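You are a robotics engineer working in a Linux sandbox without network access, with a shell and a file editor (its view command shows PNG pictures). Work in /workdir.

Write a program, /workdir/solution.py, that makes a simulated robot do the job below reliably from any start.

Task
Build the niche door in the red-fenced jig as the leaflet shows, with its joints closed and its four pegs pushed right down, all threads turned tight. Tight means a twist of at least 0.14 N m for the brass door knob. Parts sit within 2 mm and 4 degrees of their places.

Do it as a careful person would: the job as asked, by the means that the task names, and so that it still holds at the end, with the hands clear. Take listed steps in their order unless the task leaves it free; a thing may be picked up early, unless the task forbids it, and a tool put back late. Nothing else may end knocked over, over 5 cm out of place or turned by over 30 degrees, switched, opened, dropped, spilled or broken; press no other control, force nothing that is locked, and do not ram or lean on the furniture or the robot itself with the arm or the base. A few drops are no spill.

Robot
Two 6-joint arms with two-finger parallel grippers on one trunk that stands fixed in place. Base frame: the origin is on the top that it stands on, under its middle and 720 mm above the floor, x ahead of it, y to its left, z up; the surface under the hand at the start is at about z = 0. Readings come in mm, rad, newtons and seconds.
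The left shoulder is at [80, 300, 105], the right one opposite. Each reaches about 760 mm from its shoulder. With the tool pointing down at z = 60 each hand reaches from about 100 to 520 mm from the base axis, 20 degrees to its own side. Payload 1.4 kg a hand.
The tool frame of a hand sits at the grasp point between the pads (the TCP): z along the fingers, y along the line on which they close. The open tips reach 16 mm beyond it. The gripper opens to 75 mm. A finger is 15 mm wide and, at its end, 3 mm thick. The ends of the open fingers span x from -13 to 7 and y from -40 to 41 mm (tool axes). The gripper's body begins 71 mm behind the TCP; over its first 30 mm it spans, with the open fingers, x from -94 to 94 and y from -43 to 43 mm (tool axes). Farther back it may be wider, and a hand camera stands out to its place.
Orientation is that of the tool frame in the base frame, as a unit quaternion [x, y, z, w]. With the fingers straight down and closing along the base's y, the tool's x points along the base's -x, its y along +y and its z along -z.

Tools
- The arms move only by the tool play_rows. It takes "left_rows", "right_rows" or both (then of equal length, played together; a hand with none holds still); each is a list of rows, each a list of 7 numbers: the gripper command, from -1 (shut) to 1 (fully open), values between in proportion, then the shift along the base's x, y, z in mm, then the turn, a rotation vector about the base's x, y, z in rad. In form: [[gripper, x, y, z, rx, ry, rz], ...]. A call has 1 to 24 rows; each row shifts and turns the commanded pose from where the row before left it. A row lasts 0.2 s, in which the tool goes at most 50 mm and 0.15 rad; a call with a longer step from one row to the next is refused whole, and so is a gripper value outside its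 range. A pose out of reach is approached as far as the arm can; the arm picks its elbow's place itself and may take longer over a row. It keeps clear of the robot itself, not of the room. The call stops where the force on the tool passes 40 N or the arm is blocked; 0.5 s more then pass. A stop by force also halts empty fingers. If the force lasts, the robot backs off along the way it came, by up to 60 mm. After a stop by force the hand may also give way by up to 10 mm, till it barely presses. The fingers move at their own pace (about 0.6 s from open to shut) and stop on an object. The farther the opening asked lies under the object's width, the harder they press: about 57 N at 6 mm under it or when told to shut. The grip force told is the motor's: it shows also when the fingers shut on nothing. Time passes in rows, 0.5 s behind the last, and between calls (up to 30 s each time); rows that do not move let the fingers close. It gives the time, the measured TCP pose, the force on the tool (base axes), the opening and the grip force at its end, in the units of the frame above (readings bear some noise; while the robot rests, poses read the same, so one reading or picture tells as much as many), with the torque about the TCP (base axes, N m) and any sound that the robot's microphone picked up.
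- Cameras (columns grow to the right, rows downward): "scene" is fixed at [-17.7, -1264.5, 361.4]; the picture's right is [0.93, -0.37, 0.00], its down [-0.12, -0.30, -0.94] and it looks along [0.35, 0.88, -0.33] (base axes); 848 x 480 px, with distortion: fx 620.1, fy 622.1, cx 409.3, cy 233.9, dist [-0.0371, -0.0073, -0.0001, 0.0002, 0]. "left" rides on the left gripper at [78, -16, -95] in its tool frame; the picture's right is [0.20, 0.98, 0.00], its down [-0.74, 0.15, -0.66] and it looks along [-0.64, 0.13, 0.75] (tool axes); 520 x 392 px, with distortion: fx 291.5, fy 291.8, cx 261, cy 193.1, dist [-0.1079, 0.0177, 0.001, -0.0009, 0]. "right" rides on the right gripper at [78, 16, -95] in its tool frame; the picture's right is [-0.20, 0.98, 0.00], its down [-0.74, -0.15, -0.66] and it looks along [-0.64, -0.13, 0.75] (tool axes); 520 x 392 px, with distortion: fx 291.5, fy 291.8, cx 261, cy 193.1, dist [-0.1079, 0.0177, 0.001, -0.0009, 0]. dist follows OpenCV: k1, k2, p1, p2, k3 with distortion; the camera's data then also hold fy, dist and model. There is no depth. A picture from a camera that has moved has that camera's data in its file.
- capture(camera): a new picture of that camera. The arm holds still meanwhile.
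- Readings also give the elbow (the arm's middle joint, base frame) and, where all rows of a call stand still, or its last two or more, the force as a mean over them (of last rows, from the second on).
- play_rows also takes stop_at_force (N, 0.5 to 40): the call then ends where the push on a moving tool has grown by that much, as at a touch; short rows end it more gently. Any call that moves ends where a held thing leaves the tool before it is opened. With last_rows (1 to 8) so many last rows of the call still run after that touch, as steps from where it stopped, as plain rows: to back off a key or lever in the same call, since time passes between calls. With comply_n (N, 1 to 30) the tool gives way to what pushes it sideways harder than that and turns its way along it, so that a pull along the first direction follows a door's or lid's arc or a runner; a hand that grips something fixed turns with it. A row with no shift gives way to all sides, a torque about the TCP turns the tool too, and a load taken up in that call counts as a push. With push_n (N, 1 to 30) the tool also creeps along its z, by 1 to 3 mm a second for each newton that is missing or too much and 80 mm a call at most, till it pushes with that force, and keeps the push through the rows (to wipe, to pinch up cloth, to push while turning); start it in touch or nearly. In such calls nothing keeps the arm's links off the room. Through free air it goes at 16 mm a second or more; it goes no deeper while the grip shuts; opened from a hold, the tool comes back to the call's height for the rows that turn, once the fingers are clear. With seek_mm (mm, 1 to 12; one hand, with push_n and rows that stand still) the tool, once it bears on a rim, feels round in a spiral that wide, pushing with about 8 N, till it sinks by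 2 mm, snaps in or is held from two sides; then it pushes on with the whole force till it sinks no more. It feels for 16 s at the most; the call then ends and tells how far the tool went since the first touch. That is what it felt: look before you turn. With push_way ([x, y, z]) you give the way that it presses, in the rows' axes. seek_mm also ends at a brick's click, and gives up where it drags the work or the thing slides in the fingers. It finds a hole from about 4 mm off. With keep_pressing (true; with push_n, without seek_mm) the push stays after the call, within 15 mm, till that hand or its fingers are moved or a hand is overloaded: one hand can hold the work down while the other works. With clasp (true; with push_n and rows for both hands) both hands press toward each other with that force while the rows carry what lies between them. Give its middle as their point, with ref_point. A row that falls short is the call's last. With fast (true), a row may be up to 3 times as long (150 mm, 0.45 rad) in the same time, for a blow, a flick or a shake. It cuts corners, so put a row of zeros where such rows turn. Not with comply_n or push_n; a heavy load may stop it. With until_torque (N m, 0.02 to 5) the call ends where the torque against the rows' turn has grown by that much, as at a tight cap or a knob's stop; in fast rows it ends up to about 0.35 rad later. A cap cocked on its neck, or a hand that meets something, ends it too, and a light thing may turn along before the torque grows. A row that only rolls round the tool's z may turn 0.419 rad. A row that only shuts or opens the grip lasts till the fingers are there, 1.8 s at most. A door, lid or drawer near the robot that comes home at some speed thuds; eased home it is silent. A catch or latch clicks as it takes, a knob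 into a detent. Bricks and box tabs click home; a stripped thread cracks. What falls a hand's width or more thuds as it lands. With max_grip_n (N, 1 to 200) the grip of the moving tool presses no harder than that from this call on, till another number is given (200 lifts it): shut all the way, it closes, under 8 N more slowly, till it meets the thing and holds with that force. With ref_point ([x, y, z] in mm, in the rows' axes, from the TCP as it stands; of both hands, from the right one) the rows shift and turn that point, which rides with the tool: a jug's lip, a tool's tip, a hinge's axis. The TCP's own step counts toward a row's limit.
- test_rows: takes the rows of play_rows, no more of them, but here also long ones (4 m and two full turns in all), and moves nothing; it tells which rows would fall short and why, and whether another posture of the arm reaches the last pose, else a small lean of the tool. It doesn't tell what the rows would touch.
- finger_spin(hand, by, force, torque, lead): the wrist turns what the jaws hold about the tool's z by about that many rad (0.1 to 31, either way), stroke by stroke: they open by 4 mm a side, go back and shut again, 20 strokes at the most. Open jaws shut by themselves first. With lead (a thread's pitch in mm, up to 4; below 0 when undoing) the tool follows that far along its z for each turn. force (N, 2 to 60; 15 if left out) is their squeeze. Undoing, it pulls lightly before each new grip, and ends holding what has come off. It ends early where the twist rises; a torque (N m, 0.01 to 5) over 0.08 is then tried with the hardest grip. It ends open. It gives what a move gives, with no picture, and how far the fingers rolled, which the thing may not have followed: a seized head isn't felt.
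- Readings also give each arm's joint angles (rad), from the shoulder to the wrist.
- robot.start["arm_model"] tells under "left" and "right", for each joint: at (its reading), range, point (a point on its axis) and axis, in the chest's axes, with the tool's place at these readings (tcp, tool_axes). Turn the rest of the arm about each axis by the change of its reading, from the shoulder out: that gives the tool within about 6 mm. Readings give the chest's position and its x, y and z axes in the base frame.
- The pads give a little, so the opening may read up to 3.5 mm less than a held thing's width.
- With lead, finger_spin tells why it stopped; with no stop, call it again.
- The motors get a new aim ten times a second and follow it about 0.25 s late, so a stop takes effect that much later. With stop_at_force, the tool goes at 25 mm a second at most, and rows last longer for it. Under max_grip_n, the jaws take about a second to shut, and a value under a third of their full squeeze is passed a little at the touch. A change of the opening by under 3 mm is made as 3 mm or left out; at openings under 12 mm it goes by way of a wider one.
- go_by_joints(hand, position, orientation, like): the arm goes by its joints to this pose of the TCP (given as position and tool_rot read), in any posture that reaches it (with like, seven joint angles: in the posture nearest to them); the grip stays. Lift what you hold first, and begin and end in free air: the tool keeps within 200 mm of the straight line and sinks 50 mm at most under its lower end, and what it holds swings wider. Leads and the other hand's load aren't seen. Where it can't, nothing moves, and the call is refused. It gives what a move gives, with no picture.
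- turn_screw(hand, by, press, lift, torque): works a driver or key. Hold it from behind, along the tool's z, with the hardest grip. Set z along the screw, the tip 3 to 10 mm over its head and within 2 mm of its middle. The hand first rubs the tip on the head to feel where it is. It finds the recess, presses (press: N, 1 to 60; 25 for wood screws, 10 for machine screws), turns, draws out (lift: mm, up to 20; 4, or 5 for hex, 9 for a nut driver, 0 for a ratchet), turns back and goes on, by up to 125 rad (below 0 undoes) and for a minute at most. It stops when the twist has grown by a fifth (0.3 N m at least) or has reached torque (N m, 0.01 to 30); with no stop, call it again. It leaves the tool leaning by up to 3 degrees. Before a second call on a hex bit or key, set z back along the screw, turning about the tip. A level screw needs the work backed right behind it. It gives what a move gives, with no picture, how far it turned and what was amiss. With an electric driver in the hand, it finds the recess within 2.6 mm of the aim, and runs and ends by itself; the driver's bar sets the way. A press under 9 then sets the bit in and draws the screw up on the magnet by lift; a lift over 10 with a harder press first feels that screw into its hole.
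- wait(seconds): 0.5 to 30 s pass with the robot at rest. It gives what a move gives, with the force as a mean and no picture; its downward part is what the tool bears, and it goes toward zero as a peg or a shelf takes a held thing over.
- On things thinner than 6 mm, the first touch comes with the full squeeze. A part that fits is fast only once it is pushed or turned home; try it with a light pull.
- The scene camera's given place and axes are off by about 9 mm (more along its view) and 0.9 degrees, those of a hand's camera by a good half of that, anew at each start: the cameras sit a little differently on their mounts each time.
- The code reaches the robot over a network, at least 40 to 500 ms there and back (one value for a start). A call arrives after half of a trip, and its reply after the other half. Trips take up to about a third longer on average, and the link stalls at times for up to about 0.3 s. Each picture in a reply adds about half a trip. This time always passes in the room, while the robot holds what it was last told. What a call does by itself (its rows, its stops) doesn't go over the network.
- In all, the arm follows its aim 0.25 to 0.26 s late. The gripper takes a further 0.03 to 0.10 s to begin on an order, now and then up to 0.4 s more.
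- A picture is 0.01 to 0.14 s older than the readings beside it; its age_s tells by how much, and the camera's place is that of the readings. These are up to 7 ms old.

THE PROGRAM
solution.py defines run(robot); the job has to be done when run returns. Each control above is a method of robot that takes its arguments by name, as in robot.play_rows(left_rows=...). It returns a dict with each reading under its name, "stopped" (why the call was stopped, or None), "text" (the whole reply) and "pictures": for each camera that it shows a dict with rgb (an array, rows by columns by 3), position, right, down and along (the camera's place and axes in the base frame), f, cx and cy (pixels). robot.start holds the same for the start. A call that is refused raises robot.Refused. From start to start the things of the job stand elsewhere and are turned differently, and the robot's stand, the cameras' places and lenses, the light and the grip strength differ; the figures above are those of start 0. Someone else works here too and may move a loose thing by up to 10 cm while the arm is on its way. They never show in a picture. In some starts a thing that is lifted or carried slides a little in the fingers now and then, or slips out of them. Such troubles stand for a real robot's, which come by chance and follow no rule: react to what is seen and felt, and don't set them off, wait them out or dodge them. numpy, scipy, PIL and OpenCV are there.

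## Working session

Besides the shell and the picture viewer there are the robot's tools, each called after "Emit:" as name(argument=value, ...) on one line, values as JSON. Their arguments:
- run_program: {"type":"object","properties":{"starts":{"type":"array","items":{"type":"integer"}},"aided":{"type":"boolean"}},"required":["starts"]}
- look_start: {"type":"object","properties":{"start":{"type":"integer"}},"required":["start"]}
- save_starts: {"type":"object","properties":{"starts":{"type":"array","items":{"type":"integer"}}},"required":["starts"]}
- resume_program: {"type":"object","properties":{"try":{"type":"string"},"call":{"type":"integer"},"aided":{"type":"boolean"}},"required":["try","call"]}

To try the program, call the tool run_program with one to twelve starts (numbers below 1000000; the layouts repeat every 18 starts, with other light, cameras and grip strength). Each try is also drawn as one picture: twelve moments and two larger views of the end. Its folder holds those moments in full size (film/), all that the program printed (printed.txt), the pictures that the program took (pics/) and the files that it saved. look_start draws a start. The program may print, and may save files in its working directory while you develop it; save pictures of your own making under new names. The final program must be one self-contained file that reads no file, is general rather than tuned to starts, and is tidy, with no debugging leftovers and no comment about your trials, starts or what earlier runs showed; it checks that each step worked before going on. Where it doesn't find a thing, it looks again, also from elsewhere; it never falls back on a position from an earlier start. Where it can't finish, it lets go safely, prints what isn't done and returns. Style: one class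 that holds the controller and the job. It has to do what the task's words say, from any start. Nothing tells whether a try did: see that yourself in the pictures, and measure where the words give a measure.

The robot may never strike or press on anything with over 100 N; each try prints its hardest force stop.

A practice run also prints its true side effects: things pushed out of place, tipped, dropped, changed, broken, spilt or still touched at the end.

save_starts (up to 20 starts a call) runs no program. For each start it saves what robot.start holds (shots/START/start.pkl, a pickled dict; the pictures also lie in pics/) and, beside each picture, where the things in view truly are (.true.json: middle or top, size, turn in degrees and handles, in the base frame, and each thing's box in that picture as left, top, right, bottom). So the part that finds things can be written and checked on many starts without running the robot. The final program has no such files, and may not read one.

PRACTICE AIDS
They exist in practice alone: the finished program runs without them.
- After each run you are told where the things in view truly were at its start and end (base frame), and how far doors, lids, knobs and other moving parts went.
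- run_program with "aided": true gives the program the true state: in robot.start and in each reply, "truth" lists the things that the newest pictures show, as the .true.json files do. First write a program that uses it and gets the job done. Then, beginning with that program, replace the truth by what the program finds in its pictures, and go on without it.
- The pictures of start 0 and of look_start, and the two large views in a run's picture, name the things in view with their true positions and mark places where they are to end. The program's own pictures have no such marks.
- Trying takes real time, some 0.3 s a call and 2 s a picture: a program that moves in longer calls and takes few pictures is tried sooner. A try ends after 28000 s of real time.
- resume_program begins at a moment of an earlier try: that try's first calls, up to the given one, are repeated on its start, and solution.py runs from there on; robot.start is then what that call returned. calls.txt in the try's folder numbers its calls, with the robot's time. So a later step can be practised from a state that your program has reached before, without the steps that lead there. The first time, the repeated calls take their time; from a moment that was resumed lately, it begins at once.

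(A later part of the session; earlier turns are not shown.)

```bash
cd /workdir; cat dev/vis0.py; echo ----; cat dev/bot.py
```

```text
import numpy as np, cv2, pickle
from scipy.spatial import ConvexHull
from scipy.spatial.transform import Rotation as Rot
from types import SimpleNamespace as NS
np.set_printoptions(precision=2,suppress=True,linewidth=190)
TABLE,PLATE,RED,PINE,OAK,WALNUT,BRASS,HOLE,STEEL,FINGER=range(10)
COL=np.array([(100,130,160),(82,85,88),(175,65,50),(230,200,145),(205,155,92),(105,65,45),(170,135,50),(70,52,30),(170,170,170),(55,55,55)],float)
def rot(w): return Rot.from_rotvec(w).as_matrix()
def box(x0,x1,y0,y1,z0,z1): return np.array([(x,y,z) for x in(x0,x1) for y in(y0,y1) for z in(z0,z1)],float)
def prism(poly,z0,z1): return np.array([(x,y,z) for x,y in poly for z in(z0,z1)],float)
def lathe(cx,cy,prof,n=16):
    a=np.arange(n)*2*np.pi/n
    return np.array([(cx+r*np.cos(t),cy+r*np.sin(t),z) for r,z in prof for t in a])
def shape(solids,gap=3.):
    S=[];rows=[];off=0
    for V,m in solids:
        h=ConvexHull(V);eq=h.equations
        keep=[i for i in range(len(eq)) if not (eq[:i,:3]@eq[i,:3]>1-1e-7).any()]
        c=(V.min(0)+V.max(0))/2
        S.append((eq[keep],m,c,np.linalg.norm(V-c,axis=1).max()))
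        for i,nb in enumerate(h.neighbors):
            for k,j in enumerate(nb):
                if j>i and eq[i,:3]@eq[j,:3]<1-1e-7:
                    a,b=np.delete(h.simplices[i],k);L=np.linalg.norm(V[a]-V[b])
                    if L<.8: continue
                    n=max(1,int(L/gap))
                    for t in (np.arange(n)+.5)/n: rows.append((a+off,b+off,t,*eq[i,:3],*eq[j,:3],m))
        off+=len(V)
    r=np.array(rows);V=np.vstack([v for v,m in solids]);a,b=r[:,0].astype(int),r[:,1].astype(int)
    T=V[b]-V[a]
    return NS(solids=S,V=V,a=a,b=b,t=r[:,2:3],P=V[a]+T*r[:,2:3],T=T/np.linalg.norm(T,axis=1)[:,None],n1=r[:,3:6],n2=r[:,6:9],m=r[:,9].astype(int))
def pixels(pic,xy):
    x,y=xy[...,0],xy[...,1];r=x*x+y*y;k=pic['dist'];f=1+r*(k[0]+r*k[1])
    return np.stack([pic['f']*(x*f+2*k[2]*x*y+k[3]*(r+2*x*x))+pic['cx'],pic['fy']*(y*f+k[2]*(r+2*y*y)+2*k[3]*x*y)+pic['cy']],-1)
def sample(img,uv):
    sh=uv.shape[:-1];uv=uv.reshape(sh[0],-1,2).astype('f4')
    o=cv2.remap(img,uv[...,0],uv[...,1],cv2.INTER_LINEAR,borderMode=cv2.BORDER_REPLICATE)
    return o.reshape(sh+img.shape[2:])
def cast(o,D,bodies):
    t=np.where(D[:,2]<-1e-3,-o[2]/np.minimum(D[:,2],-1e-3),1e6);mat=np.zeros(len(D),int);N=np.tile([0,0,1.],(len(D),1))
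    for sh,R,p in bodies:
        ol=(o-p)@R;Dl=D@R
        for eq,m,c,rad in sh.solids:
            v=c-ol;al=Dl@v
            i=np.flatnonzero((v@v-al*al<rad*rad)&(al-rad<t))
            if not len(i): continue
            den=Dl[i]@eq[:,:3].T;den[np.abs(den)<1e-12]=1e-12
            s=-(eq[:,:3]@ol+eq[:,3])/den
            tin=np.where(den<0,s,-1e9);k=tin.argmax(1);tin=tin.max(1)
            ok=(tin<np.where(den>0,s,1e9).min(1))&(tin>0)&(tin<t[i])
            i=i[ok];t[i]=tin[ok];mat[i]=m;N[i]=eq[k[ok],:3]@R.T
    return t,mat,N
def unit(v): return v/np.linalg.norm(v,axis=-1,keepdims=True)
def image_edges(Rc,o,P,T):
    C=(P-o)@Rc;Tc=T@Rc;z=np.maximum(C[:,2:],1.);xy=C[:,:2]/z
    d=Tc[:,:2]-xy*Tc[:,2:];n=np.stack([-d[:,1],d[:,0]],1)/(np.linalg.norm(d,axis=1)[:,None]+1e-9)
    return C,xy,n
def visible(pic,Rc,o,bodies,k,free):
    sh,R,p=bodies[k];P=sh.P@R.T+p;v=unit((o-P)@R)
    f1,f2=(sh.n1*v).sum(1),(sh.n2*v).sum(1)
    C,xy,n=image_edges(Rc,o,P,sh.T@R.T);uv=pixels(pic,xy);H,W=free.shape
    ok=((f1*f2<0)|((f1>0)&(f2>0)&((sh.n1*sh.n2).sum(1)<.55)))&(C[:,2]>30)&((xy*xy).sum(1)<1.8)&(uv[:,0]>2)&(uv[:,0]<W-3)&(uv[:,1]>2)&(uv[:,1]<H-3)
    i=np.flatnonzero(ok);i=i[free[uv[i,1].astype(int),uv[i,0].astype(int)]>0]
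    if not len(i): return i,np.zeros((0,3))
    offs=np.array([-1.6,-.15,.15,1.6])/pic['f']
    q=(xy[i]+offs[:,None,None]*n[i]).reshape(-1,2)
    t,mat,N=cast(o,unit(np.c_[q,np.ones(len(q))])@Rc.T,bodies)
    t=t.reshape(4,-1);col=(COL[mat]*(.62+.38*np.clip(N[:,2:],0,1))).reshape(4,-1,3)
    dist=np.linalg.norm(C[i],axis=1);d=col[2]-col[1];L=np.linalg.norm(d,axis=1)
    ok=(np.abs(np.minimum(t[1],t[2])-dist)<2)&(L>15)&(unit(col[3]-col[0]+1e-6)*d).sum(1).__gt__(.9*L)
    return i[ok],d[ok]
def match(pic,img,free,xy,n,d,rng):
    m=int(np.ceil(np.max(rng)))+3;s=np.arange(-m,m+.01,.5)
    uv=pixels(pic,xy[:,None]+s[None,:,None]*n[:,None]/pic['f']);H,W=free.shape
    L=np.linalg.norm(d,axis=1)
    pr=np.einsum('nsc,nc->ns',sample(img,uv),d/L[:,None])
    g=pr[:,4:]+pr[:,3:-1]-pr[:,1:-3]-pr[:,:-4];g/=2;s=s[2:-2];uv=uv[:,2:-2]
    ok=(uv[...,0]>1)&(uv[...,0]<W-2)&(uv[...,1]>1)&(uv[...,1]<H-2)&(sample(free,uv)>.99)
    pk=np.zeros_like(ok);pk[:,1:-1]=(g[:,1:-1]>=g[:,2:])&(g[:,1:-1]>g[:,:-2])
    rel=g/L[:,None]
    sc=np.where(pk&ok&(g>4)&(rel>.12),np.minimum(rel,.7)*np.exp(-.5*(s/np.reshape(rng,(-1,1))*1.5)**2),0)
    j=np.clip(sc.argmax(1),1,len(s)-2);r=np.arange(len(j));a,b,c=g[r,j-1],g[r,j],g[r,j+1]
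    off=s[j]+.25*(a-c)/np.minimum(a-2*b+c,-1e-6)
    found=sc[r,j]>0
    return np.where(found,off,0),np.where(found,np.clip(b/40,0,1),0)
def campose(pic): return Rot.from_matrix(np.array([pic['right'],pic['down'],pic['along']]).T).as_matrix(),np.array(pic['position'],float)
def draw(pic,Rc,o,bodies,free,s=2,flip=True):
    im=cv2.resize(pic['rgb'],None,fx=s,fy=s,interpolation=cv2.INTER_CUBIC)
    for k,(sh,R,p) in enumerate(bodies):
        i,d=visible(pic,Rc,o,bodies,k,free)
        if not len(i):continue
        C,xy,n=image_edges(Rc,o,sh.P[i]@R.T+p,sh.T[i]@R.T)
        off,w=match(pic,pic['rgb'].astype('f4'),free,xy,n,d,2.)
        for (u,v),a,b in zip(pixels(pic,xy),off,w):
            cv2.circle(im,(int(((u+.5)*s-.5)*8),int(((v+.5)*s-.5)*8)),8,(0,255,0) if b>0 and abs(a)<.8 else (255,0,255),-1,cv2.LINE_AA,3)
    return im[::-1,::-1] if flip else im
def save(ims,f='/workdir/out/a.png',cols=2):
    ims=list(ims)
    while len(ims)%cols: ims.append(ims[0]*0)
    cv2.imwrite(f,np.vstack([np.hstack(ims[i:i+cols]) for i in range(0,len(ims),cols)])[:,:,::-1])
RC=Rot.from_matrix(np.array([[0.2027,-0.7375,-0.6435],[0.9792,0.1530,0.1330],[0,-0.6576,0.7534]])).as_matrix();T0=np.array([77.6,-16.3,-94.3])
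def mount(h,x=np.zeros(6)):
    R,t=RC,T0
    if h=='right':
        M=np.diag([1.,-1,1]);R,t=M@RC@np.diag([-1.,1,1]),M@T0
    return rot(x[3:]/100)@R,t+x[:3]
FR=[(16,-9,5.5,2),(-15,-30,6.3,6.9),(-52,-57,7,22),(-68,-62,6,23.5)]
def finger_mask(pic,Rm,tm,w,grow=4):
    m=np.zeros(pic['rgb'].shape[:2],'u1');H=[box(-60,7,-30-w/2,30+w/2,-100,-63)]
    for side in(-1,1):
        for a,b in zip(FR,FR[1:]): H.append(np.array([(x,side*(w/2+y),z) for z,x0,x1,t in(a,b) for x in(x0,x1) for y in(0,t)]))
    for V in H:
        C=(V-tm)@Rm;xy=C[:,:2]/C[:,2:];xy=xy[ConvexHull(xy).vertices]
        xy=np.vstack([np.linspace(a,b,6) for a,b in zip(xy,np.roll(xy,-1,0))])
        cv2.fillPoly(m,[np.round(pixels(pic,np.clip(xy,-1.2,1.2))).astype('i4')],1)
    return 1-cv2.dilate(m,cv2.getStructuringElement(cv2.MORPH_ELLIPSE,(2*grow+1,)*2)).astype('f4')
def fitcam(pic,free,Rc,o,bodies,ranges=(30,24,18,12,8,5,3,2,2),sig=(15,.06),keep=False):
    img=pic['rgb'].astype('f4');x=np.zeros(6);R0,o0=Rc,o;Pi=np.diag([1/sig[0]**2]*3+[1/sig[1]**2]*3)
    for rng in ranges:
        P=[];T=[];D=[];I=[]
        for k,(sh,R,p) in enumerate(bodies):
            i,d=visible(pic,Rc,o,bodies,k,free);P.append(sh.P[i]@R.T+p);T.append(sh.T[i]@R.T);D.append(d);I.append(i)
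        P,T,D=map(np.vstack,(P,T,D))
        if len(P)<20: return None
        C,xy,n=image_edges(Rc,o,P,T);off,w=match(pic,img,free,xy,n,D,rng);q=xy+n*off[:,None]/pic['f'];s=max(.4,rng/5)
        for it in range(3):
            C,xy,n=image_edges(Rc,o,P,T);r=((xy-q)*n).sum(1)*pic['f']
            G=(np.c_[n,-(n*xy).sum(1)]*pic['f']/C[:,2:])@Rc.T
            J=np.c_[-G,-np.cross(P-o,G)];W=w/(1+(r/s)**2)/s**2/4
            H=J.T@(J*W[:,None])+Pi
            x=x-np.linalg.solve(H,J.T@(W*r)+Pi@x);Rc=rot(x[3:])@R0;o=o0+x[:3]
    good=(w>0)&(np.abs(r)<1)
    return NS(R=Rc,o=o,x=x,n=len(P),good=good.sum(),frac=good.mean(),rms=np.sqrt((r[good]**2).mean()),cov=np.linalg.inv(H),I=I,q=q,w=w,r=r)
----
import numpy as np,pickle,time,os
from scipy.spatial.transform import Rotation as Rot
from kin import Kin,tool
np.set_printoptions(precision=2,suppress=True,linewidth=170)
class Bot:
    def __init__(s,robot):
        s.robot=robot;s.r=robot.start;s.n=0;s.g={'left':1,'right':1}
        s.kin={h:Kin(robot.start['arm_model'][h]) for h in('left','right')} if 'arm_model' in robot.start else None
        s.log=[]
        pickle.dump(dict(robot.start),open('start.pkl','wb'))
    def pose(s,h):
        return np.array(s.r[h+'_position']),Rot.from_quat(s.r[h+'_tool_rot']).as_matrix()
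    def q(s,h): return np.array(s.r[h+'_joint angles'])[[0,1,3,4,5,6]]
    def rows(s,h,rows,**k):
        s.r=s.robot.play_rows(**{h+'_rows':[list(map(float,r)) for r in rows]},**k);s.g[h]=rows[-1][0]
        return s.r
    def step(s,h,d=(0,0,0),w=(0,0,0),n=1,g=None,hold=0,**k):
        g=s.g[h] if g is None else g
        return s.rows(h,[[g,*(np.array(d)/n),*(np.array(w)/n)]]*n+[[g,0,0,0,0,0,0]]*hold,**k)
    def move(s,h,p,R,g=None,step=30,say=False,**k):
        p0,R0=s.pose(h);d=np.array(p)-p0;w=Rot.from_matrix(R@R0.T).as_rotvec()
        if s.kin and np.linalg.norm(w)>.5:
            q0=s.q(h);q1,e=s.kin[h].ik(np.array(p,float),R)
            n=int(np.ceil(max(np.abs(q1-q0).sum()/.14,np.abs(q1-q0)[:3].sum()/.09,np.linalg.norm(d)/step)))
            P=[s.kin[h].fk(q0+(q1-q0)*i/n)[:2] for i in range(n+1)]
            g=s.g[h] if g is None else g
            rows=[[g,*(b[0]-a[0]),*Rot.from_matrix(b[1]@a[1].T).as_rotvec()] for a,b in zip(P,P[1:])]
            for i in range(0,n,24): s.rows(h,rows[i:i+24],**k)
        else:
            n=int(max(1,np.ceil(np.linalg.norm(d)/step),np.ceil(np.linalg.norm(w)/.12)))
            s.step(h,d,w,n,g,**k)
        p1,R1=s.pose(h)
        if say or s.r['stopped']: print('move',h,np.array(p),'err',p1-p,np.degrees(Rot.from_matrix(R1@R.T).as_rotvec()),s.r['stopped'])
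    def cap(s,h,tag=''):
        r=s.robot.capture(camera=h);pic=r['pictures'][h]
        pickle.dump(dict(pic=pic,hand=h,tag=tag,r={k:v for k,v in s.r.items() if k!='pictures'},truth=r.get('truth')),open(f'c{s.n:03d}.pkl','wb'));s.n+=1
        return pic
    def ok(s,h,p,R,m=.03):
        k=s.kin[h];q,e=k.ik(np.array(p,float),R)
        return e<.1 and (q>k.rng[:,0]+m).all() and (q<k.rng[:,1]-m).all()
```

```bash
cd /workdir; cat dev/fing.py; echo ----; cat dev/geo.py; echo ----; cat dev/geo2.py; echo ----; cat dev/kerr.py
```

```text
# joint refinement of finger polylines and camera mounts (left-hand convention, right mirrored)
from vis0 import *
import glob
from scipy.optimize import least_squares
RC=Rot.from_matrix(np.array([[0.2027,-0.7375,-0.6435],[0.9792,0.1530,0.1330],[0,-0.6576,0.7534]])).as_matrix();T0=np.array([77.6,-16.3,-94.3])
def mount(h):
    if h=='left': return RC,T0
    M=np.diag([1.,-1,1]);return M@RC@np.diag([-1.,1,1]),M@T0
# finger on +y side, y measured from the pad
V0=np.array([[3,2.2,15.5],[3,7.7,-11.5],[3.2,23.3,-52],[3.3,23.1,-62],[-8.2,0,14],[-46,0,-52],[3,0,15.5]])
SEG=[(0,1),(1,2),(2,3),(4,5),(6,4),(0,6)]
def samples(V,h,w):
    P=[];T=[];sg=[]
    near=1 if h=='right' else -1   # side of the finger away from which the camera stands
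    for side in(-1,1):
        for a,b,n,s in((0,1,14,1),(1,2,20,1),(2,3,1,1),(4,5,24,-1),(6,4,4,-1),(0,6,1,1)):
            if s<0 and w<50: continue
            if (a,b)==(6,4) and side==near: continue
            t=(np.arange(n)+1)/(n+1)
            p=V[a]+(V[b]-V[a])*t[:,None]+[0,w/2,0];p[:,1]*=side
            P.append(p);T.append(np.tile(unit((V[b]-V[a])*[1,side,1]),(n,1)));sg+=[side*(1 if (a,b) in((0,1),(1,2),(2,3)) else -1)]*n
    return np.vstack(P),np.vstack(T),np.array(sg)
data=[]
for s in range(18):
    d=pickle.load(open(f'/workdir/shots/{s}/start.pkl','rb'))
    for h in('left','right'): data.append((s,h,d['pictures'][h],75.))
for s in(0,2,3,6):
    for k in range(1,5):
        d=pickle.load(open(f'/workdir/runs/004_start{s}/c{k:03d}.pkl','rb'));data.append((s,d['hand'],d['pic'],d['r'][d['hand']+'_grip_width']))
keys=sorted({(s,h) for s,h,_,_ in data});X={k:np.zeros(6) for k in keys};V=V0.copy()
free=np.ones((392,520),'f4')
cau=lambda r:np.sign(r)*np.sqrt(np.log1p(r*r))
def cam(k,x):
    R,t=mount(k[1]);return rot(x[3:]/100)@R,t+x[:3]
def measure(rng):
    M=[]
    for s,h,pic,w in data:
        Rc,o=cam((s,h),X[s,h]);P,T,sg=samples(V,h,w);C,xy,n=image_edges(Rc,o,P,T)
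        off,wt=match(pic,pic['rgb'].astype('f4'),free,xy,n,-sg[:,None]*np.ones(3)*50,rng)
        M.append((xy+n*off[:,None]/291.5,n,wt))
    return M
def res(k,x,V,M):
    r=[]
    for (s,h,pic,w),(q,n,wt) in zip(data,M):
        if (s,h)!=k: continue
        Rc,o=cam(k,x);P,T,sg=samples(V,h,w);C,xy,nn=image_edges(Rc,o,P,T);r.append(((xy-q)*nn).sum(1)*291.5*wt)
    return np.concatenate(r)
for it,rng in enumerate((25,20,12,8,8,8,8,6,6,5,5,4,3,3,2,2,2)):
    M=measure(rng)
    for k in keys:
        X[k]=least_squares(lambda x:np.r_[cau(res(k,x,V,M)/max(.5,rng/6)),x[:3]/4,x[3:]/.6],X[k]).x
    if it>=2:
        def f(z):
            Vn=z[:21].reshape(7,3);x=z[21:].reshape(-1,6)
            return np.concatenate([res(k,x[i],Vn,M)/max(.4,rng/4) for i,k in enumerate(keys)]+[(x/[4,4,4,.6,.6,.6]).ravel(),((Vn-V0)/[2,2,2]).ravel(),Vn[4:,1]*20])
        z=np.r_[V.ravel(),np.concatenate([X[k] for k in keys])]
        r0=f(z);J=np.array([(f(z+e*1e-3)-r0)/1e-3 for e in np.eye(len(z))]).T
        W=1/(1+r0**2);W[-len(z)-3:]=1
        z-=np.linalg.solve(J.T@(J*W[:,None]),J.T@(r0*W));V=z[:21].reshape(7,3)
        for i,k in enumerate(keys):X[k]=z[21+6*i:27+6*i]
print(V);A=np.array([X[k] for k in keys]);print(A.mean(0),A.std(0),np.abs(A).max(0))
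print([round(float(np.median(np.abs(res(k,X[k],V,M)))),2) for k in keys])
pickle.dump((V,X),open('fing.pkl','wb'))
ims=[]
for j in(0,5,13,36,39,46):
    s,h,pic,w=data[j];Rc,o=cam((s,h),X[s,h]);P,T,sg=samples(V,h,w);C,xy,n=image_edges(Rc,o,P,T)
    im=cv2.resize(pic['rgb'],None,fx=1.2,fy=1.2)
    for u,v in pixels(pic,xy): cv2.circle(im,(int(u*1.2*8),int(v*1.2*8)),8,(255,0,0),-1,cv2.LINE_AA,3)
    ims.append(im[150:])
save(ims,cols=3)
----
from vis0 import *
G0=dict(pl=141,py0=-282.5,py1=48.5,pz=12,fz=20,fi=125.5,fo=141,fb0=22.6,fb1=42.5,fe=-157.5,fc=15,fw=5,hx=102.5,hy=-6.5,hr=6,sl=125,sw=22.5,sz=31,
        rx=100,rw=18,ry0=87,ry1=277,rz=18)
def jig(g):
    g=NS(**g)
    S=[(box(-g.pl,g.pl,g.py0,g.py1,0,g.pz),PLATE),(box(-g.fo,g.fo,g.fb0,g.fb1,g.pz,g.fz),RED)]
    for s in(-1,1):
        S.append((prism([(s*g.fi,g.fb0+1),(s*g.fo,g.fb0+1),(s*g.fo,g.fe),(s*(g.fi+g.fw),g.fe),(s*g.fi,g.fe+g.fc)],g.pz,g.fz),RED))
        S.append((lathe(s*g.hx,g.hy,[(g.hr,g.sz-1),(g.hr,g.sz+.02)],12),HOLE))
    S.append((box(-g.sl,g.sl,-g.sw,g.sw,g.pz,g.sz),PINE))
    S.append((box(g.rx-g.rw,g.rx+g.rw,g.ry0,g.ry1,0,g.rz),PLATE))
    return S
def refine(obs,builders,g,names,iters=2):
    """obs: NS(pic,free,R,o,bodies=[(builder index,R,p)]) ; refines g[names] with the cameras free"""
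    for it in range(iters):
        shp=[shape(b(g)) for b in builders];dV=[]
        for b,sh in zip(builders,shp): dV.append(np.array([(np.vstack([v for v,m in b({**g,k:g[k]+.01})])-sh.V)/.01 for k in names]))
        H=np.eye(len(names))/9;gr=np.zeros(len(names))
        for ob in obs:
            bodies=[(shp[k],R,p) for k,R,p in ob.bodies]
            f=fitcam(ob.pic,ob.free,ob.R,ob.o,bodies,(5,4,3.) if it<iters-1 else (3,2.));ob.R,ob.o,ob.fit=f.R,f.o,f
            P=[];T=[];dP=[]
            for (k,R,p),i in zip(ob.bodies,f.I):
                sh=shp[k];P.append(sh.P[i]@R.T+p);T.append(sh.T[i]@R.T);dP.append((dV[k][:,sh.a[i]]*(1-sh.t[i])+dV[k][:,sh.b[i]]*sh.t[i])@R.T)
            P,T,dP=np.vstack(P),np.vstack(T),np.concatenate(dP,1)
            C,xy,n=image_edges(f.R,f.o,P,T);r=((xy-f.q)*n).sum(1)*291.5
            G=(np.c_[n,-(n*xy).sum(1)]*291.5/C[:,2:])@f.R.T
            Jc=np.c_[-G,-np.cross(P-f.o,G)];Jg=np.einsum('knc,nc->nk',dP,G);W=f.w/(1+(r/(1.5 if it<iters-1 else .6))**2)
            A=Jc.T@(Jc*W[:,None])+np.eye(6)*1e-3;B=Jc.T@(Jg*W[:,None]);K=np.linalg.solve(A,B)
            H+=Jg.T@(Jg*W[:,None])-B.T@K;gr+=Jg.T@(W*r)-K.T@(Jc.T@(W*r))
        for k,d in zip(names,-np.linalg.solve(H,gr)): g[k]+=d
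    print({k:(round(float(g[k]),2),round(float(s),2)) for k,s in zip(names,np.sqrt(np.diag(np.linalg.inv(H))))})
    return g
if __name__=='__main__':
    import glob,time
    V,X=pickle.load(open('fing.pkl','rb'));g=dict(G0);sh=shape(jig(g));obs=[];rs=np.random.default_rng(0)
    for s,y0 in((0,-167),(2,233),(3,-67),(6,183)):
        prev=np.zeros(6)
        for f in sorted(glob.glob(f'/workdir/runs/004_start{s}/c*.pkl'))[6:]:
            d=pickle.load(open(f,'rb'));h=d['hand'];pic=d['pic'];Rm,tm=mount(h,X[s,h]);free=finger_mask(pic,Rm,tm,75)
            Rt=Rot.from_quat(d['r'][h+'_tool_rot']).as_matrix();pt=np.array(d['r'][h+'_position'])
            bodies=[(sh,np.eye(3),np.array([340,y0,0.]))];best=None;t=time.time()
            for k in range(8):
                ft=fitcam(pic,free,rot(rs.normal(0,.05,3)*(k>0))@Rt@Rm,pt+Rt@tm,bodies)
                if ft and(best is None or ft.good>best.good): best=ft
                if best and best.frac>.5: break
            print(s,k,best.n,round(best.frac,2),round(best.rms,2),end=' | ')
            if best.frac>.35: obs.append(NS(s=s,h=h,pic=pic,free=free,R=best.R,o=best.o,bodies=[(0,*bodies[0][1:])],d=d,Rm=Rm,tm=tm))
    print()
    names=[k for k in g if k not in('sl','sw','sz')]
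    for i in range(2): g=refine(obs,[jig],g,names,3)
    pickle.dump((g,obs),open('jigobs.pkl','wb'));print([round(o.fit.frac,2) for o in obs])
    sh=shape(jig(g));save([draw(o.pic,o.R,o.o,[(sh,*o.bodies[0][1:])],o.free,1.6) for o in obs[::len(obs)//4][:4]])
----
from geo import *
import glob
V,X=pickle.load(open('fing.pkl','rb'))
GP=dict(rl=75,rw=22.5,rz=19,tl=107,t0=-15,t1=15,tz0=5.5,tz1=13.5,rhx=91,rhy=0,rhr=5,gz0=6.5,gz1=12.5,
  sl=125,sw=22.5,sz=19,shx=103,shy=6.6,shr=5,ux=0,uy=0,ur=3,uz=30,m0=88,m1=118,
  bl=80,b0=-27.5,b1=22,bz=16,al=85.5,a1=27.5,az0=7,az1=12,
  pr=5,pz=36,k0=9,k0z=2,k1=6.5,k1z=8,k2=13,k2z=14,k3=15,k3z=20,k4=13,k4z=25,k5=6,k5z=28)
def rail(g):
    g=NS(**g)
    return [(box(-g.rl,g.rl,-g.rw,g.rw,0,g.rz),PINE),(box(-g.tl,g.tl,g.t0,g.t1,g.tz0,g.tz1),PINE)]+[(lathe(s*g.rhx,g.rhy,[(g.rhr,g.tz1-1),(g.rhr,g.tz1+.02)],12),HOLE) for s in(-1,1)]
def stile(g):
    g=NS(**g)
    return [(box(-g.sl,g.sl,-g.sw,g.sw,0,g.sz),PINE),(lathe(g.ux,g.uy,[(g.ur,g.sz),(g.ur,g.uz)],10),STEEL)]+[(lathe(s*g.shx,g.shy,[(g.shr,g.sz-1),(g.shr,g.sz+.02)],12),HOLE) for s in(-1,1)]
def slat(g):
    g=NS(**g)
    return [(box(-g.bl,g.bl,g.b0,g.b1,0,g.bz),OAK),(box(-g.al,g.al,g.b0+6,g.a1,g.az0,g.az1),OAK)]
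def peg(g):
    g=NS(**g);return [(lathe(0,0,[(g.pr,0),(g.pr,g.pz)],12),WALNUT)]
def knob(g):
    g=NS(**g);return [(lathe(0,0,[(g.k0,0),(g.k0,g.k0z),(g.k1,g.k1z)],12),BRASS),(lathe(0,0,[(g.k1,g.k1z),(g.k2,g.k2z),(g.k3,g.k3z),(g.k4,g.k4z),(g.k5,g.k5z)],12),BRASS)]
B=[rail,stile,slat,peg,knob];KI=dict(rail=0,studded=1,slat=2,peg=3,knob=4)
if __name__=='__main__':
    g=dict(GP);shp=[shape(b(g),2.) for b in B];obs=[];rs=np.random.default_rng(0)
    for f in sorted(glob.glob('/workdir/runs/005_start9/c*.pkl')):
        d=pickle.load(open(f,'rb'));h=d['hand'];pic=d['pic'];name,t=d['tag'];k=KI[name];Rm,tm=mount(h,X[9,h]);free=finger_mask(pic,Rm,tm,75)
        Rt=Rot.from_quat(d['r'][h+'_tool_rot']).as_matrix();pt=np.array(d['r'][h+'_position'])
        R=rot([0,0,np.radians(t['yaw']+(0 if k==0 else 90))]);p=np.array([*t['centre'][:2],0]);best=None
        for i in range(10):
            ft=fitcam(pic,free,rot(rs.normal(0,.04,3)*(i>0))@Rt@Rm,pt+Rt@tm,[(shp[k],R,p)],sig=(10,.05))
            if ft and(best is None or ft.good>best.good): best=ft
        if best is None: continue
        obs.append(NS(k=k,h=h,pic=pic,free=free,R=best.R,o=best.o,bodies=[(k,R,p)],d=d,fit=best))
    pickle.dump(obs,open('partobs.pkl','wb'))
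    ims=[]
    for j in(0,2,3,5,7,9,12,21,23,26,16,32):
        o=obs[j];k,R,p=o.bodies[0]
        im=cv2.resize(o.pic['rgb'],None,fx=2,fy=2,interpolation=cv2.INTER_CUBIC);C=(p+[0,0,12]-o.o)@o.R;u,v=(pixels(o.pic,C[:2]/C[2])*2).astype(int)
        if k<3: im=cv2.getRectSubPix(im,(620,380),(float(u+(150 if j%2 else -150)),float(v)))
        else: im=cv2.resize(cv2.getRectSubPix(im,(310,190),(float(u),float(v))),(620,380),interpolation=cv2.INTER_CUBIC)
        ims.append(im[::-1,::-1])
    save(ims,cols=3)
----
from vis0 import *
from kin import Kin
from scipy.optimize import least_squares
g,obs=pickle.load(open('jigobs.pkl','rb'))
def grav(k,q):
    p,R,P,A=k.fk(q)
    ms=[(1,(P[1]+P[2])/2,1.4),(2,(P[2]+P[3])/2,1.0),(3,(P[3]+P[4])/2,.45),(4,P[5],.4),(5,p+R@[-44,0,-90],.7)]
    t=np.zeros(6)
    for j in range(6):
        for i,c,m in ms:
            if i>=j: t[j]+=A[j]@np.cross(c-P[j],[0,0,-9.81*m])/1000
    return t
for s in(0,2,3,6):
    O=[o for o in obs if o.s==s and o.fit.frac>.8];h=O[0].h
    k=Kin(pickle.load(open(f'/workdir/runs/004_start{s}/start.pkl','rb'))['arm_model'][h])
    for o in O:
        o.q=np.array(o.d['r'][h+'_joint angles'])[[0,1,3,4,5,6]];o.g=grav(k,o.q)
        o.pt=np.array(o.d['r'][h+'_position']);o.Rt=Rot.from_quat(o.d['r'][h+'_tool_rot']).as_matrix()
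        o.p0,o.R0,_,_=k.fk(o.q)
    print('start',s,h,len(O),'model vs reading',np.abs([o.p0-o.pt for o in O]).max(0))
    def res(x,mode):
        out=[]
        for o in O:
            dq=x[:6]/100+(o.g*x[12:18]/1000 if mode>=1 else 0)
            p,R,P,A=k.fk(o.q+dq);R=R@o.R0.T@o.Rt;p=p-o.p0+o.pt
            if mode>=2: Rb=rot(x[21:24]/100);p=Rb@(p-P[0])+P[0]+x[18:21];R=Rb@R
            Rm=rot(x[9:12]/100)@o.Rm;tm=o.tm+x[6:9]+np.cross(x[9:12]/100,o.tm)
            Rtrue=o.R@Rm.T;ptrue=o.o-Rtrue@tm
            out.append(np.r_[ptrue-p,np.degrees(Rot.from_matrix(Rtrue@R.T).as_rotvec())])
        return np.array(out)
    r=res(np.zeros(24),0);print('  raw mean',r.mean(0),'std',r.std(0))
    for mode in(0,1,2):
        pr=np.r_[[5]*6,[1]*3,[.6]*3,[10]*6,[3]*3,[1]*3]
        x=least_squares(lambda x:np.r_[(res(x,mode)/[.5,.5,.5,.2,.2,.2]).ravel(),x/pr],np.zeros(24),loss='soft_l1').x
        r=res(x,mode);print('  mode',mode,'std',r.std(0),'max',np.abs(r).max(0),'\n     dq',x[:6]*.573,'mount',x[6:12],'flex',x[12:18],'base',x[18:])
```

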